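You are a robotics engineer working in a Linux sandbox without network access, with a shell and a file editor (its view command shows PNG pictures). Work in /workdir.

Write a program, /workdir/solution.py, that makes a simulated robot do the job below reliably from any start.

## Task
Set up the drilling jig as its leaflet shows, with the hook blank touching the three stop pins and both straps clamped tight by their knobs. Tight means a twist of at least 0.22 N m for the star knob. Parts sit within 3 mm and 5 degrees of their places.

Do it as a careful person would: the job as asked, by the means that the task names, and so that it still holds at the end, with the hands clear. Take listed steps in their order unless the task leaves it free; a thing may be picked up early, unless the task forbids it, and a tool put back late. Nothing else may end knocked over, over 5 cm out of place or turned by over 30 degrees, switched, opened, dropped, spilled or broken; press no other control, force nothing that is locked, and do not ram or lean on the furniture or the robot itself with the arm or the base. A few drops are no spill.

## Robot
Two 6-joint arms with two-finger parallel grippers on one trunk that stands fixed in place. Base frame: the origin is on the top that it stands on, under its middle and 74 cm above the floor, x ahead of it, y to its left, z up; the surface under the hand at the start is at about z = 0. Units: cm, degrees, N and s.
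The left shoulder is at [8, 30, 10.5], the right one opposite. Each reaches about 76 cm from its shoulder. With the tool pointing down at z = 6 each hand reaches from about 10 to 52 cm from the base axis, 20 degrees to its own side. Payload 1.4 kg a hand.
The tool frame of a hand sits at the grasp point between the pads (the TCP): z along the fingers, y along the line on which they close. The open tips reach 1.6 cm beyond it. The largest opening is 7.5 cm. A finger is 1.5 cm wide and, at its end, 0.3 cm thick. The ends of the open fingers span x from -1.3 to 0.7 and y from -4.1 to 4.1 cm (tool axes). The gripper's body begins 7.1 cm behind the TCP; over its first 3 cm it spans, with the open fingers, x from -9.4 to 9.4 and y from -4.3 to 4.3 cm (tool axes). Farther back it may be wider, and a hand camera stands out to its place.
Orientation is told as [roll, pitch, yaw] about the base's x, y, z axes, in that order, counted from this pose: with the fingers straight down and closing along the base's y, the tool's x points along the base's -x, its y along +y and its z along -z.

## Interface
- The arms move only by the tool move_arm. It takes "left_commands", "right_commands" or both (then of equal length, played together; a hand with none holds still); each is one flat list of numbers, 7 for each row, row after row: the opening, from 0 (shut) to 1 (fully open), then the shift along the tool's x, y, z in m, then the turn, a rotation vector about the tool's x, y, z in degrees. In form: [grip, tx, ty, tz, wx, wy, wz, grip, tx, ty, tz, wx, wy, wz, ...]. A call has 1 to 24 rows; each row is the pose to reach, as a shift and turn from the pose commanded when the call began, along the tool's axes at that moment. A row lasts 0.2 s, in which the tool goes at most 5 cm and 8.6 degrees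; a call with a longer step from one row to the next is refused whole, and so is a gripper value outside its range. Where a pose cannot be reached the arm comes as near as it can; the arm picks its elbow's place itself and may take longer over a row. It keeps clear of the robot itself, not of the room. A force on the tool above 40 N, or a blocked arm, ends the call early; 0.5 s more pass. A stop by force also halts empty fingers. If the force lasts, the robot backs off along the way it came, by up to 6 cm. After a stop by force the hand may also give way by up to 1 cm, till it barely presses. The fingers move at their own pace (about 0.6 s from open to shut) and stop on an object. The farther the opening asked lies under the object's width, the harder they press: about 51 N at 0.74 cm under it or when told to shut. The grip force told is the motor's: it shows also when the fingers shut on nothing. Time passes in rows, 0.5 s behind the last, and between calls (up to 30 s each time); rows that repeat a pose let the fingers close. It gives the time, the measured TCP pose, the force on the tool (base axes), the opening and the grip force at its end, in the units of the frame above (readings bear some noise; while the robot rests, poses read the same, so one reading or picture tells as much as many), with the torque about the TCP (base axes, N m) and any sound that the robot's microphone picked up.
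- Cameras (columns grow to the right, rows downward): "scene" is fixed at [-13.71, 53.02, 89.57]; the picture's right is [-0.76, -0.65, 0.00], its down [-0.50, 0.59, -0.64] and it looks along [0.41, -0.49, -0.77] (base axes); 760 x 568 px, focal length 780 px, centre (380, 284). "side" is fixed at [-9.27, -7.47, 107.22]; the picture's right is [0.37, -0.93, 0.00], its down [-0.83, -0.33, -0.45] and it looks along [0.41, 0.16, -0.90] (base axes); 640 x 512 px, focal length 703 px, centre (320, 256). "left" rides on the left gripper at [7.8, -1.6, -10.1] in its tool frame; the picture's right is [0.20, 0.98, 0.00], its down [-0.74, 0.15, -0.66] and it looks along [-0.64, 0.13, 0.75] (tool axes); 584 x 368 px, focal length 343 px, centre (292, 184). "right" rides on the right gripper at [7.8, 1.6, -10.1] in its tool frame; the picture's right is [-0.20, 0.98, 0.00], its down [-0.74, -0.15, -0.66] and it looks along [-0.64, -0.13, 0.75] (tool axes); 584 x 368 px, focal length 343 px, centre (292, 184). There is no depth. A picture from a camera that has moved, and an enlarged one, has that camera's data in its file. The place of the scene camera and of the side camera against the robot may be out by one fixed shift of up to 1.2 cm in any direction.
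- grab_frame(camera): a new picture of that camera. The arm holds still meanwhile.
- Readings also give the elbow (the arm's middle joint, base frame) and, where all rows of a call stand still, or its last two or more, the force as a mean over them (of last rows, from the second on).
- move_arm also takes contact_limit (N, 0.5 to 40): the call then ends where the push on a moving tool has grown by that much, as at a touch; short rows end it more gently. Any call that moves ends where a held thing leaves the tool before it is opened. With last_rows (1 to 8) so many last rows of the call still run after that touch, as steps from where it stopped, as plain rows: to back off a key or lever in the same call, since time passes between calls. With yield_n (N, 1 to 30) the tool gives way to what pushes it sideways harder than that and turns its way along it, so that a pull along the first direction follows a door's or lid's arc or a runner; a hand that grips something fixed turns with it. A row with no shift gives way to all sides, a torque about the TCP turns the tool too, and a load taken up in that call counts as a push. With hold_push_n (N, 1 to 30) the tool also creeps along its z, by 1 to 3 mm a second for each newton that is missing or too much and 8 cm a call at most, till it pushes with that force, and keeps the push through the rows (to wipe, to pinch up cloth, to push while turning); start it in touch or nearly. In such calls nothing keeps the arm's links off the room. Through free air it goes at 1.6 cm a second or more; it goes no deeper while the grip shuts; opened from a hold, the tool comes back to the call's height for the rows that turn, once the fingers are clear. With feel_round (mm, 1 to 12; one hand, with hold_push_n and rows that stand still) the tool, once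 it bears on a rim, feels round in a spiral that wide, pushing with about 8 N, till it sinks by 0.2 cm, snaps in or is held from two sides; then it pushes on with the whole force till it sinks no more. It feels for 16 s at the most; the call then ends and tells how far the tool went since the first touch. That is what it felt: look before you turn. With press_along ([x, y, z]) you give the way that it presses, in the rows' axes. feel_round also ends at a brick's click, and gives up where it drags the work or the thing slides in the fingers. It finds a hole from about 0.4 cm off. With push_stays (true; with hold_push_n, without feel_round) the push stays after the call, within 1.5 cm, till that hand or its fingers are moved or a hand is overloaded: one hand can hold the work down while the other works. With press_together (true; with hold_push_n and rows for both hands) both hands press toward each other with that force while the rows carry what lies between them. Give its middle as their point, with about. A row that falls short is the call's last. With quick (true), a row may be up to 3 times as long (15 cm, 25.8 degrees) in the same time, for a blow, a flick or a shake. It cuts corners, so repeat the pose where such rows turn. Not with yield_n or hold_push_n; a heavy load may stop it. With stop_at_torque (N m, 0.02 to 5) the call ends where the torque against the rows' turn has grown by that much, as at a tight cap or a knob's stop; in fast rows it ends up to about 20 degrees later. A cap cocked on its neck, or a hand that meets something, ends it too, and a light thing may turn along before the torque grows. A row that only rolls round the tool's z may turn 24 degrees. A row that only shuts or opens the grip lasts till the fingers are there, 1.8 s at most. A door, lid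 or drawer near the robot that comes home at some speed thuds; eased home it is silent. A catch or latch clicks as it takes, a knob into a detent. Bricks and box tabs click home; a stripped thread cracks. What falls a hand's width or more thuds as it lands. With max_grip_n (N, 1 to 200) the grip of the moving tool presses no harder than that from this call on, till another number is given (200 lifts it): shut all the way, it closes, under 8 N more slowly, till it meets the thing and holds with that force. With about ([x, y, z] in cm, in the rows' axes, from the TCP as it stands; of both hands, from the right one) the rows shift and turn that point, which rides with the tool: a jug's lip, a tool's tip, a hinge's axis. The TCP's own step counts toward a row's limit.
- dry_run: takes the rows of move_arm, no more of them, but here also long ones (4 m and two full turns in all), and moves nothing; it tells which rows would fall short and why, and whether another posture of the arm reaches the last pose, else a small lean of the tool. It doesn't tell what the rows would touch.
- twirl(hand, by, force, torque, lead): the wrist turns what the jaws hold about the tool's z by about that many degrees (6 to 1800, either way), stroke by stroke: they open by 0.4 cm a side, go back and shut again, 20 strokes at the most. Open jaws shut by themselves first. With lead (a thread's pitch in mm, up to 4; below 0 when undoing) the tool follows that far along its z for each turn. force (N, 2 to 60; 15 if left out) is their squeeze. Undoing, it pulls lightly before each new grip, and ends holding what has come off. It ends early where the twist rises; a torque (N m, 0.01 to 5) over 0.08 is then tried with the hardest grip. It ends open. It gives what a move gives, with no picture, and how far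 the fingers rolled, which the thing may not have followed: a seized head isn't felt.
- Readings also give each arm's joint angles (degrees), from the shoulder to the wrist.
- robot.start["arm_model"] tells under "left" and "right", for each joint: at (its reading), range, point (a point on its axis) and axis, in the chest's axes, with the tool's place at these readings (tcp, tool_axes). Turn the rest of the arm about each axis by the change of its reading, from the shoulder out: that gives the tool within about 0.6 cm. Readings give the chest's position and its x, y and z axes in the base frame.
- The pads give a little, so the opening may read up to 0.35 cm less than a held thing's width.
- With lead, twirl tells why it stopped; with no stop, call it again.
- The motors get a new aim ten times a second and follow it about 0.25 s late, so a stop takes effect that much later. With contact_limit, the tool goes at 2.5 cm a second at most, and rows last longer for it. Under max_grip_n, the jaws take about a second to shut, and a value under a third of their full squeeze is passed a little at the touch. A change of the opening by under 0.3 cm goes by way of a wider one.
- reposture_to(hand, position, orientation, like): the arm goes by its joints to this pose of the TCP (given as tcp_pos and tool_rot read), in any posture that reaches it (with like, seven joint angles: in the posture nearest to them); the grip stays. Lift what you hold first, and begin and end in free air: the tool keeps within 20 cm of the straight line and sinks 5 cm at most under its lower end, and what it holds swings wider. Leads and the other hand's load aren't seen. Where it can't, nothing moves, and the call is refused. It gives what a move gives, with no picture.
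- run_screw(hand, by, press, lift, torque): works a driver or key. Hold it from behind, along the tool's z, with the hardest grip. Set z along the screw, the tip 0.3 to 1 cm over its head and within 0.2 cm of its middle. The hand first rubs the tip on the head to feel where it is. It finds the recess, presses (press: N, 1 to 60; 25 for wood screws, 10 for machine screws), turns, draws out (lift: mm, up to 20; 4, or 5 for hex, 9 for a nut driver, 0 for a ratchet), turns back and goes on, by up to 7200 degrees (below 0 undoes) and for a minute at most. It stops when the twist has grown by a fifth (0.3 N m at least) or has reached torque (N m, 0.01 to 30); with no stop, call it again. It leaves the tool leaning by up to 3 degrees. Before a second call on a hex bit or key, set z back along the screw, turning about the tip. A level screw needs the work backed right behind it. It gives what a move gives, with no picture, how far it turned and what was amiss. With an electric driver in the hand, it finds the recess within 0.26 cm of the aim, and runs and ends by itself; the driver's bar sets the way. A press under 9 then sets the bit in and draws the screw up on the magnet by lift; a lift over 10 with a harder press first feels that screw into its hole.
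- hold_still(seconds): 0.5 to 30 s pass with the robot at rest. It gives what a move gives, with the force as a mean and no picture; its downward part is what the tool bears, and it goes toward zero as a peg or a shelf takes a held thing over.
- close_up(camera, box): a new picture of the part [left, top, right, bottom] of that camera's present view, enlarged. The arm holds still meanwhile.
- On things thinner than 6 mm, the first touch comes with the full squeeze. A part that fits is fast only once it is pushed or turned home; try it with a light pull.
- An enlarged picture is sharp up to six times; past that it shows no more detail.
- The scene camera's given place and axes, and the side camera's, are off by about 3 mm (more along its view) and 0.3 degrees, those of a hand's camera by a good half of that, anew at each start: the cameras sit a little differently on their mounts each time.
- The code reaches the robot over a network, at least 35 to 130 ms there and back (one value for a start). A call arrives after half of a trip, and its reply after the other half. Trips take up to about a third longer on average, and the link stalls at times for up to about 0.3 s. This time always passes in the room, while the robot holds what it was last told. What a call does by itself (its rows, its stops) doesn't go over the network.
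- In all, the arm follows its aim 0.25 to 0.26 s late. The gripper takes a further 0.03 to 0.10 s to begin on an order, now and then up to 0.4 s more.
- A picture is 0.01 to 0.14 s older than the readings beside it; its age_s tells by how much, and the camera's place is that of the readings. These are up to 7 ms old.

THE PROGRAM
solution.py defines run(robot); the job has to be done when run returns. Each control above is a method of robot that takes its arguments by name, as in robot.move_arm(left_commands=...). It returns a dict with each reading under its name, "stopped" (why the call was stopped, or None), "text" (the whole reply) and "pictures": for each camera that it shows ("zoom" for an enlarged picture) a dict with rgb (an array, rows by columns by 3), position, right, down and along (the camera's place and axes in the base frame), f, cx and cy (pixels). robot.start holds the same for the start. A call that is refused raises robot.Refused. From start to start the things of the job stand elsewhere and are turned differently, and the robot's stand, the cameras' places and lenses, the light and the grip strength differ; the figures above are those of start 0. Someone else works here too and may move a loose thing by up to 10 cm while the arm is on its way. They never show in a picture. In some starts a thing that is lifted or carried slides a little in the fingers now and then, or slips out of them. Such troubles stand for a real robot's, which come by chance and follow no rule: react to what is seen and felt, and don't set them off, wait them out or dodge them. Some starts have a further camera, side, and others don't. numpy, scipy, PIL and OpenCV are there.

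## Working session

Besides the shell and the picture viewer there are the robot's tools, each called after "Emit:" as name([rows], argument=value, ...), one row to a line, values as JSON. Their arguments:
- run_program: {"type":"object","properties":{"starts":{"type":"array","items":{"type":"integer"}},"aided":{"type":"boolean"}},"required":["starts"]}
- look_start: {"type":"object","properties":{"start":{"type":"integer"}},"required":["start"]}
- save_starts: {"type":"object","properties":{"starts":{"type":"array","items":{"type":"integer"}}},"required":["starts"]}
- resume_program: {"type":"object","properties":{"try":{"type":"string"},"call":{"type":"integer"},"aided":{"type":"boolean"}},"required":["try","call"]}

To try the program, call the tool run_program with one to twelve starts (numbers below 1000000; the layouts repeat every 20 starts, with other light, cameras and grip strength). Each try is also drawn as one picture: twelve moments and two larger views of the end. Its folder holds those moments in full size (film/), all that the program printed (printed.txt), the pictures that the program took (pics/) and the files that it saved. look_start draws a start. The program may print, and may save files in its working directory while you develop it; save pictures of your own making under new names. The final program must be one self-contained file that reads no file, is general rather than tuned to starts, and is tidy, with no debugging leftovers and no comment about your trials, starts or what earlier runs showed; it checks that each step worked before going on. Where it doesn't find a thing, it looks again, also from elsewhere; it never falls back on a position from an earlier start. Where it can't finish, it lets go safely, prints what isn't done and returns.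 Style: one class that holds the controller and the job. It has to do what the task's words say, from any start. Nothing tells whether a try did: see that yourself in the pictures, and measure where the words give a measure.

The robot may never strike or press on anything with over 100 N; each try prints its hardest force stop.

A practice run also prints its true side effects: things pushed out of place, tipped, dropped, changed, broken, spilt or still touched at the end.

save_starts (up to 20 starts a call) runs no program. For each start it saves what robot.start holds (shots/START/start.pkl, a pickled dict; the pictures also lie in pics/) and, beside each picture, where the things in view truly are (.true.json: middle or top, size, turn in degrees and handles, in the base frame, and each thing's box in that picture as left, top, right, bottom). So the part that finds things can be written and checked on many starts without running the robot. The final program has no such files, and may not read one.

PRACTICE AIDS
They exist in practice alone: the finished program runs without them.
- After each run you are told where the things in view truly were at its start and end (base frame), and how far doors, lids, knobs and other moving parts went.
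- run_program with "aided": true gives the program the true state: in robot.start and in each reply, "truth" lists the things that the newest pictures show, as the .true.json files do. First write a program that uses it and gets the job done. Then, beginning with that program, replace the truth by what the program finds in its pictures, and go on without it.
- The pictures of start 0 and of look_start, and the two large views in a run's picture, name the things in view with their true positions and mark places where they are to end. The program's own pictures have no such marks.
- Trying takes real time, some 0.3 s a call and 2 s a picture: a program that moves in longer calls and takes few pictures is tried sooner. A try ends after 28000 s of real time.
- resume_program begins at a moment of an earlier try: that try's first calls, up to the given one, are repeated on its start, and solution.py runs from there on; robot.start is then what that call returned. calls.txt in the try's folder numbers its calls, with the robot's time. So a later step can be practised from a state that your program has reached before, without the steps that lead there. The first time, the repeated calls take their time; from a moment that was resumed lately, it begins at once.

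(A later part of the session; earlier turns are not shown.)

```bash
cd /workdir && cat src/e_plan.py src/e_scene.py
```

```text
    # ------------------------------------------------------------ choosing hand and grasp

    @staticmethod
    def grasps(kind):
        """The ways to hold a part, as poses of the tool on it, the plainest first."""
        grip, found = GRIPS[kind], []
        for lean in (0, 7, 13, 19, 25, 30, -10):
            height = grip.tip + 0.66 * np.cos(np.radians(lean)) + 0.66 * abs(np.sin(np.radians(lean)))
            for yaw in grip.yaws:
                for offset in grip.offsets:
                    tool = flat_pose(0, 0, height, yaw) @ pose(-offset * X) @ tool_pose(0, lean) @ pose(-PINCH)
                    found.append(Record(tool=tool, lean=lean, cost=(lean / 11) ** 2 + abs(offset) * 0.4))
        return sorted(found, key=lambda grasp: grasp.cost)

    def stance(self, arm, kind, frame, grasp, rise, obstacles, rolls=(0,)):
        """The best way for the arm to hold a part at frame with this grasp, or None.

        Its tool is the tool's pose told from frame, its spin the turn of the part that it goes with.
        """
        options, found = [], []
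        for spin in range(0, 360, GRIPS[kind].period):
            for roll in rolls:
                tool = flat_pose(0, 0, 0, spin) @ grasp.tool @ pose(PINCH + Z * -abs(roll) / 25, turn(X * roll)) @ pose(-PINCH)
                high = self.posture_at(arm, lifted(frame @ tool, rise + 0.5), 1)
                low = self.posture_at(arm, lifted(frame @ tool, 0.3), 1) if slack_of(high) > 1.5 else high
                slack = min(slack_of(low), slack_of(high))
                if slack > 1.5:
                    cost = max(0, 6 - slack) * 0.4 + (low[5] / 80) ** 2 + abs(low[4]) / 30 + abs(roll) / 3
                    options.append(Record(cost=cost, tool=tool, spin=spin, posture=low))
        points = self.hand_points(arm, GRIPS[kind].width + 1.4)
        for option in sorted(options, key=lambda option: option.cost):
            if found and option.cost > min(other.cost for other in found):
                break
            gap = self.gap(arm, option.posture, points, obstacles)
            if gap > 0.12:
                option.cost += max(0, 0.7 - gap) * 4
                found.append(option)
        return min(found, key=lambda option: option.cost, default=None)

    @staticmethod
    def stroke_tool(seat, spin):
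        """The upright tool's pose round a knob whose stud rises from seat."""
        return seat @ flat_pose(0, 0, GRIPS["knob"].tip + 0.66, spin) @ tool_pose(0) @ pose(-PINCH)

    def stroke_stance(self, arm, seat, obstacles):
        """The longest clockwise stroke of the arm about a stud, from spin to last, or None."""
        points, best, run = self.hand_points(arm, STROKE_OPENING), [], []
        for spin in range(240, -241, -10):
            posture = self.posture_at(arm, self.stroke_tool(seat, spin), 1)
            free = abs(posture[5]) < 112 and slack_of(posture) > -1 and self.gap(arm, posture, points, obstacles) > 0.25
            run = run + [spin] if free else []
            best = max(best, run, key=len)
        return Record(spin=best[0], last=best[-1], cost=(24 - len(best)) / 2) if len(best) > 6 else None

    def best_leg(self, thing, start, end, final, known):
        """The cheapest single carry of the thing from start to end, or None. known keeps stances found."""
        grip, obstacles, best = GRIPS[thing.kind], known.setdefault("obstacles", self.obstacles(thing)), None
        for number, grasp in enumerate(self.grasps(thing.kind)):
            if best and grasp.cost > best.cost or (final and thing.kind == "knob" and grasp.lean):
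                break
            for arm in self.arms:
                keys = [(arm.hand, number, frame.tobytes(), role) for frame, role in ((start, "pick"), (end, "put"))]
                if keys[0] not in known:
                    rolls = (0, 7, -7, 14, -14) if thing.kind == "block" else (0,)
                    known[keys[0]] = self.stance(arm, thing.kind, start, grasp, grip.rise, obstacles, rolls)
                if known[keys[0]] and keys[1] not in known:
                    known[keys[1]] = (self.stroke_stance(arm, end, obstacles) if final and thing.kind == "knob" else
                                      self.stance(arm, thing.kind, end, grasp, grip.depth * final, obstacles))
                pick, put = known[keys[0]], known.get(keys[1])
                if pick and put and (best is None or grasp.cost + pick.cost + put.cost < best.cost):
                    best = Record(part=thing, arm=arm, grasp=grasp, pick=pick, put=put, end=end, final=final,
                                  cost=grasp.cost + pick.cost + put.cost)
        return best

    def free_spots(self, thing, count=5):
        """Poses where the thing can be put down between the arms, clear of all else."""
        obstacles, spots = self.obstacles(thing), []
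        body = self.skins[thing.kind] * (1, 1, 0) + Z * 0.6
        yaws = (0, 45, 90, 135) if GRIPS[thing.kind].period >= 180 else (0,)
        places = sorted(((x, y) for x in range(10, 40, 2) for y in range(-14, 15, 2)),
                        key=lambda place: np.hypot(place[0] - 14, abs(place[1]) + 20))
        for x, y in places:
            if all(np.hypot(x - spot[0, 3], y - spot[1, 3]) > 3.9 for spot in spots):
                for yaw in yaws:
                    frame = self.resting(thing.shape, x, y, flat_pose(0, 0, 0, yaw))
                    wide = np.vstack([carry(frame, body) + shift * 2.0 for shift in (X, -X, Y, -Y)])
                    if np.ptp(self.ground(wide)) == 0 and frame[2, 3] < 2 and gap_to(obstacles, wide) > 0.5:
                        spots.append(frame)
            if len({spot[:2, 3].tobytes() for spot in spots}) >= count:
                break
        return spots

    def plan(self, parts, goal):
        """The next carry of one of the parts: to the goal, or to a spot from where a hand can take it there."""
        known = [{} for _ in parts]
        legs = [self.best_leg(part, part.frame, goal, True, stances) for part, stances in zip(parts, known)]
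        best = min(filter(None, legs), key=lambda leg: leg.cost, default=None)
        least = best.cost if best else np.inf
        for part, stances in zip(parts, known):
            for spot in self.free_spots(part) if least > 7 else []:
                second = self.best_leg(part, spot, goal, True, stances)
                first = second and second.cost + 5 < least and self.best_leg(part, part.frame, spot, False, stances)
                if first and first.cost + second.cost + 5 < least:
                    best, least = first, first.cost + second.cost + 5
        if best is None:
            raise Trouble(f"no hand can take the {parts[0].kind} to its place")
        best.end = best.end @ flat_pose(0, 0, 0, best.put.spin)
        return best

    # ------------------------------------------------------------ the scene

    def lay_out(self, frame):
        """Sets down the board, the plate and the parts that have rests on the board."""
        self.board = Record(kind="board", shape=self.shapes["board"], frame=frame)
        self.plate = Record(kind="plate", shape=self.shapes["plate"], frame=frame)
        pole = new_shape(1)
        add_cylinder(pole, 0, 0, 6, 0, 90, 0)
        self.fixtures = [Record(shape=room_shape(), frame=frame), Record(shape=pole, frame=np.eye(4))]
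        self.things = [self.board, self.plate]
        for kind, places, height, yaw in [("pin", PIN_RESTS, BOARD_TOP, 0), ("template", [TEMPLATE_REST], 2.2, 0),
                                          ("strap", STRAP_RESTS, 2.2, 90), ("knob", KNOB_RESTS, 2.0, 0)]:
            self.things += [self.new_part(kind, frame @ flat_pose(x, y, height, yaw)) for x, y in places]

    def new_part(self, kind, frame):
        return Record(kind=kind, shape=self.shapes[kind], frame=frame, placed=False)

    def on_plate(self, x, y, z=PLATE_TOP):
        return self.plate.frame @ flat_pose(x, y, z)

    def ground(self, points):
        """The height of the table, the board or the plate under each point."""
        x, y = carry(inverse(self.board.frame), points).T[:2]
        on_board, on_plate = (abs(x - 12.25) < 26) & (abs(y) < 43), (abs(x) < 10.25) & (abs(y) < 12)
        return np.where(on_plate, PLATE_TOP, on_board * BOARD_TOP)

    def resting(self, shape, x, y, lie):
        """How a part that is posed as lie on level ground rests at this place, maybe aslant across the board's edge."""
        place = carry(inverse(self.board.frame), (x, y, 0))[:2] - (12.25, 0)
        axis = np.argmax(np.abs(place) - (26, 43))
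        beyond, outward = abs(place[axis]) - (26, 43)[axis], self.board.frame[:3, axis] * np.sign(place[axis])
        corners = carry(lie, np.vstack(shape.corners))
        extent = (corners[corners[:, 2] < 0.2] @ outward).max()
        if beyond <= 0 or beyond >= extent or extent < 1.5:
            return flat_pose(x, y, self.ground((x, y, 0))) @ lie
        slope = np.arcsin(min(BOARD_TOP / (beyond + extent), 0.5))
        return pose((x, y, BOARD_TOP - beyond * np.tan(slope)), turn(cross(Z, outward) * np.degrees(slope))) @ lie

    # ------------------------------------------------------------ finding things

    def room_view(self, camera):
        """A picture of one of the room's cameras, with what the robot hides in it."""
        view = view_of(self.robot.grab_frame(camera=camera)["pictures"][camera])
        view.camera, body = camera, new_shape(1)
        add_cylinder(body, 0, 0, 3, 0, 80, 0)
        for arm in self.arms:
            balls, radii = arm_balls(linkage(arm.hand, arm.posture))
            for ends in ((0, 2), (3, 9), (10, 11), (12, 18), (19, 20), (21, 23)):
                add_solid(body, np.vstack([balls[end] + 0.9 * radii[end] * BALL for end in ends]))
            view.blinds += [(shape, self.tool(arm) @ frame, 0.3) for shape, frame in self.hand_solids(arm)]
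        view.blinds.append((body, np.eye(4), 0.0))
        return view

    def register(self, view, shift=0.8):
        """Corrects the place of a room's camera by the things it shows. Returns how well they fit."""
        pivot, told = self.plate.frame, view.frame
        best = Record(total=0.0, frame=told)
        for frame in [told] + camera_guesses(view, self.things, 15):
            view.frame, blinds = frame, view.blinds
            result = fit(view, self.things, self.things, {}, (frame @ inverse(told) @ pivot, pivot, spread(shift, 0.3)))
            view.blinds = blinds
            best = max(best, Record(total=result.total, frame=view.frame), key=lambda found: found.total)
        view.frame = best.frame
        return best.total

    def find_board(self, view):
        """Returns the frame of the board as this view shows it, and how well it fits."""
        shifts = np.c_[grid_of(28, 0.7), np.zeros(81 * 81)]
        shifts, found = shifts[abs(shifts[:, 0]) < 16], []
        blur = max(1.0, round(0.5 * scale_at(view, 34 * X), 1))
        for yaw in range(-20, 21, 2):
            self.lay_out(flat_pose(34, 0, 0, yaw))
            scores = place_scores(view, self.things, shifts, blur, 400)
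            found += [(scores[index], flat_pose(*shifts[index] + 34 * X, yaw)) for index in peaks_of(scores, shifts, 2, 2)]
        best, told = Record(total=0.0, frame=None), view.frame
        for _, frame in sorted(found, key=lambda guess: -guess[0])[:3]:
            self.lay_out(frame)
            blinds = view.blinds
            result = fit(view, self.things, self.things, {}, (frame, frame, spread((3, 3, 0.3), (0.2, 0.2, 3))))
            seen = frame @ inverse(result.pivot) @ frame
            view.frame, view.blinds = told, blinds
            if result.total > best.total:
                best = Record(total=result.total, frame=flat_pose(*seen[:2, 3], 0, yaw_of(seen)))
        return best

    def mask_known(self, view):
        """Blots out of the view what the known things and the robot account for."""
        width, height = view.size
        pixels = np.stack(np.meshgrid(np.arange(1, width, 3), np.arange(1, height, 3)), axis=-1)
        low, high = (points_at(view, pixels.reshape(-1, 2), z + 0.05) for z in (BOARD_TOP, PLATE_TOP))
        points = np.where(self.ground(high)[:, None] == PLATE_TOP, high, low)
        mask = in_sight(view, points, self.things).reshape(pixels.shape[:2]).astype(np.uint8)
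        mask = cv2.resize(cv2.erode(mask, np.ones((2, 2))), (width, height), interpolation=cv2.INTER_NEAREST)
        view.mask = mask.astype(np.float32)
        mark_known(view, self.things)

    def guesses(self, view, kind, lie, middle, reach, count):
        """The likeliest frames of a part that lies this way within reach of middle."""
        shape = self.shapes[kind]
        radius = np.linalg.norm(carry(lie.frame, np.vstack(shape.corners))[:, :2], axis=1).max()
        spacing = np.clip(0.14 * radius, 0.2, 0.6)
        spots = np.c_[grid_of(reach, spacing) + middle[:2], np.zeros((2 * int(reach / spacing) + 1) ** 2)]
        local = carry(inverse(self.board.frame), spots)
        spots = spots[(spots[:, 0] > 4) & (local[:, 0] < 34) & (local[:, 1] > -60) & (local[:, 1] < 55)]
        spots[:, 2] = self.ground(spots)
        pixels = project(view, spots + Z * lie.height)
        spots = spots[in_picture(view, pixels, -radius * scale_at(view, middle) / 2)]
        if not len(spots):
            return []
        blur = max(0.7, round(0.7 * spacing * np.median(view.f / np.linalg.norm(spots - view.frame[:3, 3], axis=1)), 1))
        yaws = np.linspace(0, lie.period, max(1, int(np.radians(lie.period) * radius / spacing / 1.6)), endpoint=False)
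        tiles = np.unique(spots[:, :2] // (view.frame[2, 3] / 4), axis=0, return_inverse=True)[1].ravel()
        scores = np.zeros((len(yaws), len(spots)))
        for tile in range(tiles.max() + 1):
            near = spots[tiles == tile]
            for row, yaw in enumerate(yaws):
                model = Record(shape=shape, frame=flat_pose(*near.mean(axis=0), yaw) @ lie.frame)
                scores[row, tiles == tile] = place_scores(view, [model], near - near.mean(axis=0), blur, 60)
        frames = [self.resting(shape, *spots[index, :2], flat_pose(0, 0, 0, yaws[scores[:, index].argmax()]) @ lie.frame)
                  for index in peaks_of(scores.max(axis=0), spots, 1.2, count)]
        obstacles = self.obstacles()
        return [frame for frame in frames if gap_to(obstacles, carry(frame, self.skins[kind])) > -0.4]

    def enlarged(self, view, part):
        """A closer picture of the part by the same camera; the view itself, if that shows it large enough."""
        pixels = project(view, carry(part.frame, np.vstack(part.shape.corners)))
        scale = scale_at(view, part.frame[:3, 3])
        half = max(((np.ptp(pixels, axis=0) + 4 * scale) / view.size).max(), scale / 22, 1 / 6) * view.size / 2
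        if half[0] > 0.35 * view.size[0]:
            return view
        middle = np.clip((pixels.min(axis=0) + pixels.max(axis=0)) / 2, half, view.size - half)
        box = [int(edge) for edge in (*middle - half, *middle + half)]
        close = view_of(self.robot.close_up(camera=view.camera, box=box)["pictures"]["zoom"])
        close.frame, close.blinds = view.frame, view.blinds
        mark_known(close, self.things)
        return close

    def confirm(self, view, part, widths):
        """Fits a part that may lie there. Returns the share of its edges that the view bears out."""
        aslant = 0.5 < tilt_of(part.frame) % 90 < 89.5
        lying = spread(0.4, 4) if aslant else spread((0.5, 0.5, 0.06), (0.7, 0.7, 5))
        found = fit_alone(view, part.shape, part.frame, self.things, (part.frame, lying), widths)
        part.frame, whole = found.frame, visible_edges(view, [part], [part], whole=True).weights.sum()
        return found.support * min(1, found.amount / (0.55 * whole + 1e-9))

    def find(self, view, kind, frames):
        """The frame, of these or near one, at which the view bears out a part of this kind, or None."""
        doubts = 1 if view.camera in self.room_cameras else 2
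        parts = [self.new_part(kind, frame) for frame in frames if doubts > sum(
            other == kind and np.linalg.norm(frame[:3, 3] - place) < 1.5 for other, place in self.ruled_out)]
        for part in parts:
            part.support, part.close = self.confirm(view, part, (3, 1.5, 0.8)), False
        parts = sorted(parts, key=lambda part: -part.support)[:3]
        for part in parts:
            if part.support > 0.4 and not any(other.support > 0.8 for other in parts if other.close):
                part.support, part.close = self.confirm(self.enlarged(view, part), part, (5, 2.5, 1.2, 0.8)), True
        best = max((part for part in parts if part.close), key=lambda part: part.support, default=None)
        return best.frame if best and best.support > 0.6 else None

    def lose(self, part, why):
        self.things = [thing for thing in self.things if thing is not part]
        self.missing.append(part)
        raise Trouble(f"the {part.kind} {why}")

    def sight_pose(self, arm, swing, radius):
        """A high pose from which the hand's camera looks down on what lies a little beyond radius."""
        return flat_pose(*ARM_FOOT[arm.hand][:2], 15, swing) @ pose(np.clip(radius, 15, 38) * X) @ tool_pose(0)

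    def hand_views(self, arm, sights):
        for swing, radius in sights:
            try:
                self.park(self.other(arm))
                self.travel(arm, self.sight_pose(arm, swing, radius), FULL_OPENING)
            except Trouble:
                continue
            view = self.look(arm)
            yield view, points_at(view, view.centre[None] * (1, 0.6), BOARD_TOP)[0], 24

    def room_views(self):
        for camera in self.room_cameras:
            view = self.room_view(camera)
            if self.register(view) > 0.35:
                yield view, self.plate.frame[:3, 3], 62

    def search_views(self, last):
        """Views, each with the middle and the reach of a search in it: near the last place first, then from elsewhere."""
        if last is None:
            yield from self.room_views()
        else:
            arm = min(self.arms, key=lambda arm: np.linalg.norm(last[:3, 3] - ARM_FOOT[arm.hand]) + 25 * arm.parked)
            x, y, _ = last[:3, 3] - ARM_FOOT[arm.hand]
            yield from self.hand_views(arm, [(np.degrees(np.arctan2(y, x)), np.hypot(x, y) + step) for step in (-3, -13)])
        for arm in self.arms:
            self.park(arm)
        yield from self.room_views()
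        for arm in self.arms[::-1]:
            swings = arm.side * np.array([-50, -15, 20, 55])
            yield from self.hand_views(arm, [(swing, 16) for swing in swings] + [(swing, 32) for swing in swings[::-1]])

    def search(self, likely=()):
        """Looks for the missing parts till all are found. likely lists (kind, frame) to try besides the open ground."""
        for view, middle, reach in self.search_views(self.missing[0].frame) if self.missing else ():
            for part in list(self.missing):
                self.mask_known(view)
                seen_before = part.frame is not None
                lies = LIES[part.kind] if seen_before else LIES[part.kind][:1]
                frames = [frame for lie in lies for frame in self.guesses(view, part.kind, lie, middle, reach, 6)]
                frames += [frame for kind, frame in likely if kind == part.kind] + [part.frame] * seen_before
                found = self.find(view, part.kind, frames)
                if found is not None:
                    part.frame = found
                    self.things.append(part)
                    self.missing = [other for other in self.missing if other is not part]
            if not self.missing:
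                return
        if self.missing:
            raise Trouble(f"the {self.missing[0].kind} is nowhere to be seen")

    def survey(self):
        """Finds the board and the loose parts, and where the hands truly are."""
        for _ in range(2):
            found = max((self.find_board(self.room_view(camera)) for camera in self.room_cameras), key=lambda one: one.total)
            if found.total > 0.45:
                break
            for arm in self.arms:
                self.follow(arm, [[self.folded(arm, arm.posture[0])]])
        else:
            self.things = []
            raise Trouble("the jig is nowhere to be seen")
        self.lay_out(found.frame)
        self.choose_rests()
        for arm in self.arms:
            self.calibrate_camera(arm)
            self.look(arm)
        self.missing = [self.new_part(kind, None) for kind in ("blank", "block", "block", "large bush", "small bush")]
        self.search()
```

```bash
cd /workdir && cat src/f_handle.py
```

```text
    # ------------------------------------------------------------ handling parts

    def held_frame(self, arm):
        return self.tool(arm) @ arm.held.hold

    def inspect(self, arm, part, information=None):
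        """Fits the pose of a part that lies before the hand, and makes sure that it is there."""
        if information is None:
            information = spread((0.3, 0.3, 0.03), (0.4, 0.4, 4)) if tilt_of(part.frame) < 3 else spread(0.3, 4)
        frame = part.frame
        view = self.look(arm, [(part, information)])
        if part.support < 0.8:
            others = [thing for thing in self.things if thing is not part]
            mark_known(view, others)
            found = fit_near(view, part.shape, [frame], np.insert(grid_of(2.0, 0.1), 2, 0, axis=1), others, information)
            if found.support > max(part.support + 0.08, 0.55):
                part.frame = found.frame
                self.look(arm, [(part, information)], view)
        if part.support < 0.47:
            part.frame = frame
            self.ruled_out.append((part.kind, frame[:3, 3]))
            self.lose(part, "is not where it was")

    def play_of(self, part, play, drop=np.zeros(3)):
        """The information on a held part's pose, which can slide along the pads, mostly by drop, and pivot between them."""
        carrier, pivot = step_carrier(part.hold[:3, 3] - PINCH), min(1.2, 3 / np.abs(self.skins[part.kind]).max())
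        doubt = np.linalg.inv(spread(np.array([0.06, 0.02, 0.06]) * play + 0.002, np.array([0.4, pivot, 0.4]) * play + 0.05))
        doubt[:3, :3] += np.outer(drop, drop)
        doubt[4, 4] += (drop @ drop) * (3 * pivot) ** 2
        return np.linalg.inv(carrier @ doubt @ carrier.T)

    def watch(self, arm, fresh=False):
        """Looks at the surroundings, and at how the part sits in the hand. Returns whether it has slid."""
        part, view = arm.held, self.look(arm)
        others = [Record(shape=thing.shape, frame=inverse(view.tool) @ thing.frame) for thing in self.things if thing is not part]
        down = -view.tool[2, :3] * (1, 0, 1)
        self.place_view(arm, view, np.eye(4), -0.03)
        mark_known(view, others)
        best = kept = fit_alone(view, part.shape, part.hold, others, (part.hold, self.play_of(part, 1.0 if fresh else 0.05)))
        if kept.support < 0.85:
            step = 22 / np.abs(self.skins[part.kind]).max()
            turns = [Y * step * count for count in (0, -1, 1, -2, 2)] + [X * 7, X * -7]
            holds = [pose(PINCH, turn(vector)) @ pose(-PINCH) @ part.hold for vector in turns]
            shifts = np.insert(grid_of(1.4, 0.07) + (0, 0.6), 1, 0, axis=1)
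            loose = fit_near(view, part.shape, holds, shifts[abs(shifts[:, 0]) < 1], others, self.play_of(part, 3))
            sunk = fit_alone(view, part.shape, loose.frame, others, (part.hold, self.play_of(part, 0.6, down)))
            best = max((kept, 0), (sunk, 0.13), (loose, 0.22), key=lambda pair: pair[0].support - pair[1])[0]
        part.hold, part.support = best.frame, best.support
        return best is not kept

    def pick(self, leg):
        arm, part, grip = leg.arm, leg.part, GRIPS[leg.part.kind]
        over = top_of(part.shape) - grip.tip + 0.6
        self.approach(arm, lifted(part.frame @ leg.pick.tool, over + 1.2), grip.width + 1.6)
        self.inspect(arm, part)
        self.shift(arm, lifted(part.frame @ leg.pick.tool, over), part.frame @ leg.pick.tool, pace=1.0)
        self.inspect(arm, part)
        self.settle(arm, part.frame @ leg.pick.tool, 0.16, 0.13)
        self.send(arm, [arm.aim], 0, max_grip_n=200)
        if abs(arm.width - grip.width + 0.1) > 0.35:
            self.shift(arm, lifted(self.tool(arm), over + 1.2), opening=max(arm.width, grip.width) + 1.6, wait=2)
            self.lose(part, "did not come between the fingers")
        part.frame = part.frame @ flat_pose(0, 0, 0, leg.pick.spin)
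        planned, found = inverse(leg.grasp.tool), inverse(self.tool(arm)) @ part.frame
        arm.held, arm.leg, part.hold = part, leg, nudged(planned, step_between(planned, found) * (1, 0, 1, 0, 1, 0))
        on_jig = self.ground(part.frame[:3, 3]) == PLATE_TOP
        self.shift(arm, lifted(self.tool(arm), max(grip.rise, grip.depth * on_jig) + 0.9), pace=0.8)
        self.forget_play(arm, 0.3)
        self.watch(arm, fresh=True)
        caught = top_of(part.shape) - carry(inverse(part.hold), FINGERTIP)[:, 2].min()
        if caught < 0.55 * (top_of(part.shape) - grip.tip) and grip.rise < 1 and not on_jig:
            leg.end, leg.final = part.frame, False

    def peck(self, arm, frame, press):
        """Lifts the held part and brings it straight down on frame, with a light push and the weight of press kg."""
        hold, now = inverse(arm.held.hold), self.held_frame(arm)
        up, over = (self.posture_near(arm, lifted(place, frame[2, 3] + 0.45 - place[2, 3]) @ hold) for place in (now, frame))
        down = self.line(arm, lifted(frame, 0.45) @ hold, lifted(frame, -0.45) @ hold)
        down.append(down[-1] + sag_of(linkage(arm.hand, down[-1]), press, frame[:3, 3]))
        legs = [[up if now[2, 3] < frame[2, 3] + 0.3 else over], [over + DETOUR], [over], down]
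        return self.follow(arm, legs, pace=(0.7, 0.9, 0.9, 0.3), free=False)

    def enter(self, arm, goal):
        """Pecks about till the held part finds its hole, or its peg, and takes it down to the goal."""
        depth = GRIPS[arm.held.kind].depth
        entry, spots = lifted(goal, depth), grid_of(0.6, 0.03)
        drift, slid = np.zeros(2), True
        for count in range(36):
            if slid:
                odds, touches = (1 + (spots ** 2).sum(axis=1) / 0.03) ** -2.5, [0.0]
            offset = spots[cv2.GaussianBlur(odds.reshape(41, 41), (0, 0), 2.5).argmax()]
            rim, twist = np.median(touches[-5:]), (0, 0.6, -0.6)[count % 3] * (count > 8)
            self.peck(arm, nudged(entry, np.r_[offset - drift, rim, 0, 0, twist]), min(0.1 * count, 0.35))
            landed = step_between(entry, self.held_frame(arm))
            if landed[2] < rim - 0.13 and self.lower(arm, goal) < rim + 0.35 * depth:
                return
            touches.append(landed[2])
            odds *= 1 - 0.85 * np.exp(-0.5 * ((spots - landed[:2]) ** 2).sum(axis=1) / 0.06 ** 2)
            drift += np.clip(landed[:2] - offset, -0.3, 0.3) * max(0.25, 0.6 / (count + 1))
            slid = (count % 6 == 3 or landed[2] > rim + 0.3) and self.watch(arm)
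        raise Trouble(f"the {arm.held.kind} does not go in")

    def lower(self, arm, goal):
        """Takes the held part straight down to the goal's height. Returns how far it stays above it."""
        push = 0.7
        while push < 1.3:
            now = self.held_frame(arm)
            height = max(now[2, 3] - push, goal[2, 3] - push / 3)
            self.shift(arm, pose((*now[:2, 3], height), goal[:3, :3]) @ inverse(arm.held.hold), pace=0.35, free=False)
            left = self.held_frame(arm)[2, 3] - goal[2, 3]
            if left < 0.1:
                break
            push += 0.4 * (now[2, 3] - goal[2, 3] - left < 0.1)
        return left

    def let_go(self, arm, relax=True):
        """Opens the fingers and takes them up, clear of the part."""
        part = arm.held
        part.frame = self.held_frame(arm)
        if relax:
            self.relax(arm)
        if carry(inverse(part.hold), FINGERTIP)[:, 2].min() < 0.08 and part.kind == "template":
            self.shift(arm, lifted(self.tool(arm), 0.2), pace=0.3, free=False)
        arm.held = None
        self.forget_play(arm, 0.3)
        clear = lifted(self.tool(arm), top_of(part.shape) - GRIPS[part.kind].tip + 1.2)
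        self.shift(arm, clear, opening=arm.width + 1.5, wait=2, pace=1.0)

    def carry_on(self, arm):
        """Takes the held part to just above the end of its leg."""
        leg = arm.leg
        over = lifted(leg.end, GRIPS[leg.part.kind].depth * leg.final + 1.4)
        rise = self.approach(arm, over @ inverse(leg.part.hold))
        self.watch(arm)
        if rise > 2:
            self.shift(arm, over @ inverse(leg.part.hold))
            self.watch(arm)

    def bring(self, kind, goal):
        """Gets a part of this kind into a hand above the goal, by way of the other hand if need be. Returns that arm."""
        for _ in range(4):
            if not any(arm.held for arm in self.arms):
                self.pick(self.plan(self.spare(kind), goal))
            arm = next(arm for arm in self.arms if arm.held)
            self.carry_on(arm)
            if arm.leg.final:
                return arm
            self.put_down(arm)
        raise Trouble(f"no hand can take the {kind} to its place")

    def spare(self, kind):
        return [thing for thing in self.things if thing.kind == kind and not thing.placed]

    def set_on(self, arm, frame):
        """Brings the held part down on a flat place."""
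        hold = inverse(arm.held.hold)
        self.shift(arm, lifted(frame, max(0.5, self.held_frame(arm)[2, 3] - frame[2, 3] - 0.6)) @ hold,
                   lifted(frame, 0.5) @ hold, pace=0.5)
        self.settle(arm, lifted(frame, 0.5) @ hold, 0.17, 0.3)
        if self.lower(arm, frame) > 0.5:
            raise Trouble(f"something is in the way of the {arm.held.kind}")

    def put_down(self, arm):
        self.set_on(arm, arm.leg.end)
        self.let_go(arm)
        arm.leg.part.frame[2, 3] = arm.leg.end[2, 3]
        self.inspect(arm, arm.leg.part)

    def set_aside(self, arm):
        """Puts the held part down on a free spot."""
        leg, obstacles = arm.leg, self.obstacles()
        for spot in self.free_spots(leg.part, 12):
            stance = self.stance(arm, leg.part.kind, spot, leg.grasp, 0, obstacles)
            if stance:
                leg.end, leg.final = spot @ flat_pose(0, 0, 0, stance.spin), False
                self.carry_on(arm)
                return self.put_down(arm)
        raise Trouble(f"there is no free spot for the {leg.part.kind}")
```

```bash
cd /workdir && cat src/g_steps.py; cat devlog.py; cat mk.sh
```

```text
    # ------------------------------------------------------------ the blank

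    def slide_home(self, arm):
        """Sets the held blank down clear of the pins, slides it against all three and lets go while it bears on them."""
        toward, end = self.plate.frame[:3, :3] @ (-1, 1, 0), arm.leg.end
        self.set_on(arm, nudged(end, np.r_[self.plate.frame[:3, :3] @ (0.45, -0.6, 0), 0, 0, 0]))
        self.shift(arm, nudged(end, np.r_[0.4 * toward, 0, 0, 0]) @ inverse(arm.held.hold), pace=0.15, free=False)
        self.let_go(arm, relax=False)

    def blank_gaps(self, blank, pins):
        """Looks along the blank and the pins. Returns its gaps to the two front pins and to the side pin."""
        arm = min(self.arms, key=lambda arm: 25 * arm.parked + np.linalg.norm(blank.frame[:3, 3] - ARM_FOOT[arm.hand]))
        side = np.sign(carry(inverse(self.plate.frame), ARM_FOOT[arm.hand])[1])
        sight = self.on_plate(-7.0, 7.5 * side, 9.6) @ tool_pose(-90 * side)
        self.approach(arm, sight, FULL_OPENING)
        self.relevel(blank, PLATE_TOP)
        self.look(arm, [(blank, spread((0.25, 0.3, 0.01), (0.05, 0.05, 1.5)))]
                  + [(pin, spread(0.03, (1.5, 1.5, 0.1))) for pin in pins])
        if blank.support < 0.4:
            raise Trouble("the blank is not to be seen at the pins")
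        holes = carry(inverse(self.unspun(blank)), [self.on_plate(x, y)[:3, 3] for x, y in PIN_HOLES])
        return np.r_[-holes[:2, 0] - 2.75, holes[2, 1] - 9.0] - 0.5

    @staticmethod
    def relevel(part, height):
        part.frame = flat_pose(*part.frame[:2, 3], height, yaw_of(part.frame))

    def unspun(self, blank):
        """The blank's frame, counted from the end that lies toward the side pin."""
        return blank.frame @ flat_pose(0, 0, 0, 180 * (blank.frame[:3, 1] @ self.plate.frame[:3, 1] < 0))

    def push(self, blank, point, way, bias):
        """Pushes the blank with shut fingers at a point of its side, along way, till the pins hold it up."""
        face = pose(point, turn(Z * np.degrees(np.arctan2(-way[0], way[1]))))
        end = self.on_plate(BLANK_X, 0) @ face
        reached = max(0, -carry(inverse(end), (self.unspun(blank) @ face)[:3, 3])[1])
        start, obstacles, options = end @ pose(-Y * (reached + 1.05)), self.obstacles(), []
        for grasp in self.grasps("push"):
            for arm in self.arms:
                if not options or grasp.cost < min(option.cost for option in options):
                    stance = self.stance(arm, "push", start, grasp, GRIPS["push"].rise, obstacles)
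                    options += [Record(cost=grasp.cost + stance.cost + 2 * arm.parked, arm=arm, tool=stance.tool)] if stance else []
        if not options:
            raise Trouble("no hand can push the blank")
        best = min(options, key=lambda option: option.cost)
        arm = best.arm
        self.approach(arm, lifted(start @ best.tool, 2.6), 0)
        self.look(arm)
        self.shift(arm, lifted(start @ best.tool, 2.0), start @ best.tool, pace=0.7)
        self.settle(arm, start @ best.tool, 0.4, 0.2)
        self.shift(arm, end @ pose((bias, 0.1, 0)) @ best.tool, pace=0.25, free=False)
        self.shift(arm, start @ best.tool, lifted(start @ best.tool, 3.2), pace=0.8)

    def seat(self, blank, pins, pushes):
        """Makes sure that the blank touches the three pins, and pushes it there where it doesn't."""
        for count in range(pushes + 1):
            gaps = self.blank_gaps(blank, pins)
            if count == pushes or (gaps < np.array([0.02, 0.02, 0.04]) + 0.015 * count).all():
                break
            if gaps[2] >= 0.04:
                self.attempt(self.push, blank, (0, -9, 0), Y, 0)
            self.attempt(self.push, blank, (2.75, 0, 0), -X, 0.3)
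        if gaps.max() > 0.15:
            raise Trouble("the blank does not touch all three pins")

    # ------------------------------------------------------------ the knobs

    def stroke(self, arm, seat, first, last, sink, pace, **options):
        """Takes the hand round a stud from one spin to another, sinking on the way."""
        spins = np.linspace(first, last, int(abs(first - last) / 10) + 2)[1:]
        knots = [self.posture_near(arm, lifted(self.stroke_tool(seat, spin), -sink)) for spin in spins]
        return self.follow(arm, [knots], pace=pace, quick=True, **options)

    def turn_knob(self, arm, knob, seat, first, last, sink, pace, **options):
        """Shuts the fingers on the knob and turns it by one stroke. Returns why that was stopped, or None."""
        yaw = yaw_of(self.tool(arm))
        stopped = self.stroke(arm, seat, first, last, sink, pace, opening=0, wait=1, free=False, **options)
        knob.frame = pose(knob.frame[:3, 3], turn(Z * (yaw_of(self.tool(arm)) - yaw)) @ knob.frame[:3, :3])
        if abs(arm.width - 3.65) > 0.45:
            raise Trouble("the knob is not between the fingers")
        return stopped

    def spin_of(self, arm, seat, stance):
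        middle = (stance.spin + stance.last) / 2
        return middle + wrapped(yaw_of(inverse(self.stroke_tool(seat, middle)) @ self.tool(arm)) * -1)

    def tighten(self, arm, knob, seat, stance):
        """Turns the knob on in small steps with the hardest grip. Returns whether it took the whole twist."""
        first = stance.spin
        for last in np.arange(first - 6, max(stance.last, first - 90), -6):
            self.turn_knob(arm, knob, seat, first, last, 0.1, 1.5, max_grip_n=200)
            first = last
            if arm.torque[2] > KNOB_TWIST:
                return True
        return False

    def screw(self, knob, seat):
        """Turns the knob down its stud and tightens it. Returns whether it clamps the strap."""
        obstacles, riding = self.obstacles(knob), spread((0.05, 0.05, 0.25), (1, 1, 8))
        stances = [(arm, stance) for arm in self.arms for stance in [self.stroke_stance(arm, seat, obstacles)] if stance]
        if not stances:
            raise Trouble("no hand can turn the knob")
        arm, stance = min(stances, key=lambda pair: pair[1].cost + 3 * pair[0].parked)
        begin, down, idle = self.stroke_tool(seat, stance.spin), knob.frame[2, 3] < KNOB_SEAT + 0.15, 0
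        self.approach(arm, lifted(begin, 3.3), STROKE_OPENING)
        self.inspect(arm, knob, riding)
        self.shift(arm, lifted(begin, 2.5), begin, pace=1.0)
        for count in range(24):
            height = knob.frame[2, 3]
            if count == 6 and height > seat[2, 3] - 0.15:
                break
            idle += height < KNOB_SEAT + 0.06
            down = down or idle > 2
            tight = down and self.tighten(arm, knob, seat, stance)
            stopped = not down and self.turn_knob(arm, knob, seat, stance.spin, stance.last, 0.1, 6.3,
                                                  stop_at_torque=0.3, max_grip_n=25)
            self.relax(arm)
            if tight:
                break
            self.stroke(arm, seat, self.spin_of(arm, seat, stance), stance.spin, 0, 11, opening=STROKE_OPENING, wait=1)
            if stopped or count % 3 == 2:
                self.inspect(arm, knob, riding)
            down = bool(stopped) and knob.frame[2, 3] < KNOB_SEAT + 0.3
        self.shift(arm, lifted(self.tool(arm), 3.3), opening=STROKE_OPENING, wait=2, pace=1.0)
        self.inspect(arm, knob, riding)
        return tight and knob.frame[2, 3] < KNOB_SEAT + 0.3

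    def start_thread(self, arm):
        """Turns the knob, which the hand has set on its stud, into the first of the thread."""
        leg, knob = arm.leg, arm.held
        seat, knob.frame = leg.end @ flat_pose(0, 0, 0, -leg.put.spin), self.held_frame(arm)
        self.turn_knob(arm, knob, seat, leg.put.spin, leg.put.last, 0.3, 5.0, stop_at_torque=0.3, max_grip_n=25)

    def clamp(self, x, y):
        seat = self.on_plate(x, y, STUD_TOP - GRIPS["knob"].depth)
        for _ in range(3):
            knob = self.install("knob", seat)
            if self.attempt(self.screw, knob, seat):
                return knob, seat
            knob.placed = False
        raise Trouble("a knob does not come tight")

    # ------------------------------------------------------------ the leaflet's steps

    def attempt(self, action, *arguments):
        """Runs an action. After a trouble it says so, backs the hands off and returns None."""
        try:
            return action(*arguments)
        except Trouble as trouble:
            print(f"Trouble: {trouble}.")
            for arm in self.arms:
                if not arm.parked and self.tool(arm)[2, 3] < 12:
                    self.attempt_quietly(self.back_off, arm)

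    @staticmethod
    def attempt_quietly(action, *arguments):
        try:
            action(*arguments)
        except Trouble as trouble:
            print(f"Trouble: {trouble}.")

    def back_off(self, arm):
        self.relax(arm)
        opening = arm.opening if arm.held or arm.width < 0.3 or arm.opening else arm.width + 1.5
        self.shift(arm, lifted(self.tool(arm), 3.5), opening=opening, wait=2, pace=0.8)
        if arm.held:
            self.watch(arm, fresh=True)

    @staticmethod
    def sits(part, goal):
        """Whether the part lies as the goal asks; a knob may be anywhere down its thread."""
        step = step_between(goal, part.frame)
        yaw = wrapped(yaw_of(part.frame) - yaw_of(goal), GRIPS[part.kind].period) * (GRIPS[part.kind].period > 90)
        across, height = {"blank": (1.2, 0.25), "knob": (0.3, 1.2)}.get(part.kind, (0.27, 0.25))
        return (np.linalg.norm(step[:2]) < across and -height < step[2] < 0.25
                and tilt_of(part.frame) < 4.5 and abs(yaw) < 4 * (1 + (part.kind == "blank")))

    def fit_in(self, kind, goal):
        """Puts a part of this kind at the goal, and looks how it sits there."""
        arm = self.bring(kind, goal)
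        part, end = arm.held, arm.leg.end
        if kind == "blank":
            self.slide_home(arm)
            self.relevel(part, PLATE_TOP)
            return self.inspect(arm, part, spread((0.2, 0.05, 0.02), (0.1, 0.1, 2)))
        self.enter(arm, end)
        if kind == "knob":
            self.start_thread(arm)
        self.let_go(arm)
        part.frame = flat_pose(*end[:2, 3], (end[2, 3] + part.frame[2, 3]) / 2, yaw_of(part.frame))
        self.inspect(arm, part, spread((0.08, 0.08, 0.15), 1.5))

    def install(self, kind, goal):
        """Sees to it that a part of this kind sits at the goal. Returns that part."""
        for count in range(8):
            self.search([(kind, goal)])
            holder = next((arm for arm in self.arms if arm.held), None)
            for part in self.spare(kind):
                if not holder and self.sits(part, goal):
                    part.placed = True
                    return part
            if holder and count % 2 == 0:
                self.attempt(self.set_aside, holder)
            elif count < 7:
                self.attempt(self.fit_in, kind, goal)
        raise Trouble(f"the {kind} will not go to its place")

    def steps(self):
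        """Does the leaflet's steps one by one, and yields after each."""
        pins = [self.install("pin", self.on_plate(x, y, HOLE_BOTTOM)) for x, y in PIN_HOLES]
        yield
        blank = self.install("blank", self.on_plate(BLANK_X, 0))
        self.seat(blank, pins, 4)
        yield
        lean = np.mean([pin.frame[:3, 2] * 4.4 * (1, 1, 0) for pin in pins[:2]], axis=0)
        template = self.install("template", pose(np.clip(lean, -0.12, 0.12)) @ self.on_plate(TEMPLATE_X, 0, BLANK_TOP))
        self.seat(blank, pins, 2)
        yield
        for kind, (x, y, _) in BUSH_HOLES.items():
            self.install(kind, flat_pose(*carry(template.frame, (x, y, 0))[:2], BLANK_TOP))
        yield
        for _, y in STUDS:
            self.install("block", self.on_plate(BLOCK_X, y))
        yield
        for x, y in STUDS:
            self.install("strap", self.on_plate(x, y, BLOCK_TOP))
        self.seat(blank, pins, 2)
        yield
        clamps = [self.clamp(x, y) for x, y in STUDS]
        if not any(self.attempt(self.screw, *clamps[0]) for _ in range(2)):
            raise Trouble("the first knob has not stayed tight")
        self.seat(blank, pins, 0)
        yield

    def withdraw(self):
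        """Puts down what a hand still holds, and takes both hands clear."""
        for arm in self.arms:
            if arm.held:
                self.attempt(self.set_aside, arm)
            if self.things:
                self.attempt(self.park, arm)

    def work(self):
        left = list(STEPS)
        try:
            self.survey()
            for _ in self.steps():
                left.pop(0)
        except (Trouble, self.robot.Refused) as trouble:
            print(f"Cannot go on: {trouble}.")
        try:
            self.withdraw()
        except self.robot.Refused as trouble:
            print(f"The hands could not be taken clear: {trouble}.")
        print("Not done: " + "; ".join(left) + "." if left else "The jig is set up.")


def run(robot):
    JigJob(robot).work()
import pickle,time,traceback,sys
class Rob:
    def __init__(s,r): s.r=r; s.start=r.start; s.Refused=r.Refused; s.n=0; s.pic=0; s.t=0; s.truth=r.start.get('truth'); s.last=None; s.job=None
    def __getattr__(s,name):
        def call(**kw):
            rep=getattr(s.r,name)(**kw); s.n+=1; s.t=rep.get('t',s.t); s.last=rep
            if rep.get('truth'): s.truth=rep['truth']
            if name in('grab_frame','close_up'): s.pic+=1
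            extra=[l for l in rep.get('text','').split('\n') if l and not l.startswith(('left_','right_','chest','t:','left joints','right joints'))]
            if name=='move_arm' and (rep.get('stopped') or extra): s.job.say('   !',{k:v for k,v in kw.items() if 'commands' not in k},extra,rep['left_grip_width'],rep['right_grip_width'],loud='torque grew' not in str(extra))
            return rep
        return call
def f2(a): return '['+' '.join('%.2f'%x for x in np.ravel(a))+']'
NAMES={'pin':'stop pin','blank':'hook blank','template':'drilling template','small bush':'small drill bush','large bush':'large drill bush','block':'heel block','strap':'clamp strap','knob':'star knob'}
_print=print
def print(*a,**k): Dev.JOB.say('>>',*a,loud=True)
class Dev(JigJob):
    goal=None; pecks=0; JOB=None
    def __init__(s,robot):
        s.LOG=[]; s.MOVES=[]; s.TEXT=[]; s.BRIEF=[]; Dev.JOB=s; r=Rob(robot); r.job=s; super().__init__(r)
    def say(s,*a,loud=False):
        line=' '.join(str(x) for x in ('%d|%d|%.0fs'%(s.robot.n,s.robot.pic,s.robot.t),*a)); s.TEXT.append(line)
        if loud: s.BRIEF.append(line)
    def snap(s,tag,arm,view,extra=()):
        s.LOG.append(dict(tag=tag,pic=s.robot.pic,n=s.robot.n,hand=arm.hand if arm else None,frame=view.frame,f=view.f,centre=view.centre,tool=getattr(view,'tool',None),width=arm.width if arm else 0,mount=arm.mount if arm else None,
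            posture=arm.posture if arm else None,truth=s.robot.truth,things=[(t.kind,t.frame.copy(),any(t is a.held for a in s.arms),getattr(t,'hold',None)) for t in s.things+list(extra)]))
    def send(s,arm,aims,opening=None,**o):
        before=(arm.aim,arm.posture); st=super().send(arm,aims,opening,**o)
        s.MOVES.append(dict(n=s.robot.n,t=s.robot.t,hand=arm.hand,before=before,aims=np.array(aims),posture=arm.posture,force=arm.force,torque=arm.torque,width=arm.width,held=arm.held and (arm.held.kind,arm.held.hold),options=o,stopped=st,traits=arm.traits,tool=s.tool(arm)))
        if np.linalg.norm(arm.force)>22: s.say('   force',arm.force,loud=True)
        return st
    def learn_lag(s,arm,ways,runs):
        a=arm.aim; super().learn_lag(arm,ways,runs); s.MOVES[-1].update(ways=ways,runs=runs,fix=arm.aim-a)
    def follow(s,arm,legs,*a,**k):
        st=super().follow(arm,legs,*a,**k); s.MOVES[-1].update(target=legs[-1][-1]); return st
    def look(s,arm,loose=(),view=None):
        e=s.tool(arm); fr=[t.frame for t,_ in loose]; t0=time.process_time(); v=super().look(arm,loose,view); r=v.result
        s.say('   look',arm.hand[0],'sure' if v.sure else 'UNSURE','%.2f/%d c%.0f'%(r.total,r.amount.sum(),r.cost),'d',f2(step_between(e,v.tool)),*['%s %.2f/%d %s'%(t.kind,t.support,t.shown,f2(step_between(f,t.frame))) for (t,_),f in zip(loose,fr)],'%.1fs'%(time.process_time()-t0),loud=not v.sure)
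        s.snap('look',arm,v); return v
    def watch(s,arm,*a,**k):
        h=arm.held.hold; sl=super().watch(arm,*a,**k); d=step_between(h,arm.held.hold)
        s.say('   held',arm.held.kind,'%.2f'%arm.held.support,'d',f2(d),'w',arm.width,s.true_of(arm.held,s.held_frame(arm)),f2(s.held_frame(arm)[:3,3]),loud=sl or arm.held.support<0.5)
        s.LOG[-1]['things']=[(t.kind,t.frame,any(t is a.held for a in s.arms),getattr(t,'hold',None)) for t in s.things]; return sl
    def peck(s,arm,frame,press):
        r=super().peck(arm,frame,press); s.pecks+=1
        s.say('     peck aim',f2(step_between(s.goal,frame)[:3]),'at',f2(step_between(s.goal,s.held_frame(arm))),'F',arm.force); return r
    def enter(s,arm,goal): s.goal=goal; return super().enter(arm,goal)
    def lower(s,arm,goal):
        r=super().lower(arm,goal); s.say('     lowered',arm.held.kind,f2(step_between(goal,s.held_frame(arm))),'F',arm.force); return r
    def plan(s,parts,goal):
        t0=time.process_time(); l=super().plan(parts,goal); s.say('  plan',l.part.kind,l.arm.hand,'lean',l.grasp.lean,'final' if l.final else 'VIA '+f2(l.end[:3,3]),'cost %.1f'%l.cost,f2(l.part.frame[:3,3]),'%.1fs'%(time.process_time()-t0)); s.route+=l.arm.hand[0]+str(l.grasp.lean); return l
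    def approach(s,arm,goal,opening=None):
        r=super().approach(arm,goal,opening)
        if r: s.say('   raised',r)
        return r
    def install(s,kind,goal):
        s.say('==',kind); s.pecks=0; s.route=''; p=super().install(kind,goal); d=step_between(goal,p.frame)
        s.say('RESULT',kind,s.route,'pecks',s.pecks,f2(d[:3]),'tilt %.1f'%tilt_of(p.frame),'%.2f'%p.support,s.true_of(p)); s.SUM.append('%s:%s/%d'%(kind[:3],s.route,s.pecks)); return p
    def sits(s,part,goal):
        r=super().sits(part,goal)
        if not r and np.linalg.norm(goal[:2,3]-part.frame[:2,3])<2: s.say('  does not sit',part.kind,f2(step_between(goal,part.frame)),s.true_of(part),loud=True)
        return r
    def blank_gaps(s,blank,pins):
        g=super().blank_gaps(blank,pins); s.say('  gaps',f2(g),'%.2f'%blank.support,'lean',*[f2(p.frame[:2,2]*4.4) for p in pins],s.true_of(blank)); s.SUM.append('gap'+f2(g))
        if s.ZOOM:
            arm=[a for a in s.arms if not a.parked][0]; v=Record(f=s.LOG[-1]['f'],centre=s.LOG[-1]['centre'],frame=s.LOG[-1]['frame'])
            for p in pins[:s.ZOOM]:
                c=np.clip(project(v,carry(p.frame,Z*3.1)[None])[0],(60,40),(524,328)); s.robot.close_up(camera=arm.hand,box=[int(x) for x in (*(c-(60,38)),*(c+(60,38)))])
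        return g
    ZOOM=0
    def push(s,*a): s.say('  push',a[1]); s.SUM.append('push'); return super().push(*a)
    def turn_knob(s,arm,knob,seat,first,last,*a,**k):
        r=super().turn_knob(arm,knob,seat,first,last,*a,**k); s.say('    turn %.0f %.0f'%(first,last),bool(r),'w',arm.width,'F',arm.force,'T',arm.torque,'lag %.1f'%(arm.aim-arm.posture)[5],'z %.2f'%knob.frame[2,3]); return r
    def screw(s,knob,seat):
        r=super().screw(knob,seat); s.say('SCREW',r,f2(knob.frame[:3,3]),s.true_of(knob)); s.SUM.append('screw:%s'%r); return r
    def confirm(s,view,part,widths):
        r=super().confirm(view,part,widths)
        if len(widths)>3: s.say('     confirm',part.kind,'%.2f (was %.2f)'%(r,part.support),f2(part.frame[:3,3]),'tilt %.0f'%tilt_of(part.frame),s.true_of(part)); s.snap('confirm',None,view,[part])
        return r
    def find(s,view,kind,frames):
        p=super().find(view,kind,frames); s.say('   find',view.camera,kind,p is not None and f2(p[:3,3])); return p
    def find_board(s,view):
        r=super().find_board(view); s.say('board',view.camera,'%.2f'%r.total,f2(r.frame[:2,3]),'%.2f'%yaw_of(r.frame)); return r
    def register(s,view):
        r=super().register(view); s.say('   register',view.camera,'%.2f'%r); s.snap('room',None,view); return r
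    def true_of(s,thing,frame=None):
        c=[t for t in s.robot.truth or [] if t['name']==NAMES[thing.kind]]; frame=thing.frame if frame is None else frame
        if not c: return ''
        t=min(c,key=lambda t:np.linalg.norm(np.array(t['centre'][:2])-frame[:2,3]-s.shift_true())); return 'true%s y%d t%d z%s'%(f2(t['centre'][:2]-s.shift_true()),t['yaw'],t['tilt'],t['foot_top_z'][0])
    def shift_true(s):
        c=[t for t in s.robot.start.get('truth') or [] if 'template' in t['name']]
        return np.array(c[0]['centre'][:2])-TEMPLATE_REST-s.plate.frame[:2,3] if c else np.zeros(2)
    def dump(s):
        pickle.dump(s.LOG,open('log.pkl','wb')); pickle.dump(s.MOVES,open('moves.pkl','wb')); open('trace.txt','w').write('\n'.join(s.TEXT)+'\n')
        open('brief.txt','w').write('\n'.join(s.BRIEF+[' '.join(s.SUM)])+'\n'); _print(s.BRIEF[-1][:200] if s.BRIEF else '')
def run(robot):
    j=Dev(robot); j.SUM=[]; j.route=''
    try: j.work()
    except Exception: j.say(traceback.format_exc(),loud=True); j.say('CRASH',loud=True)
    j.dump()
#!/bin/bash
cat src/*.py "$@" > solution.py; python3 -m py_compile solution.py
```

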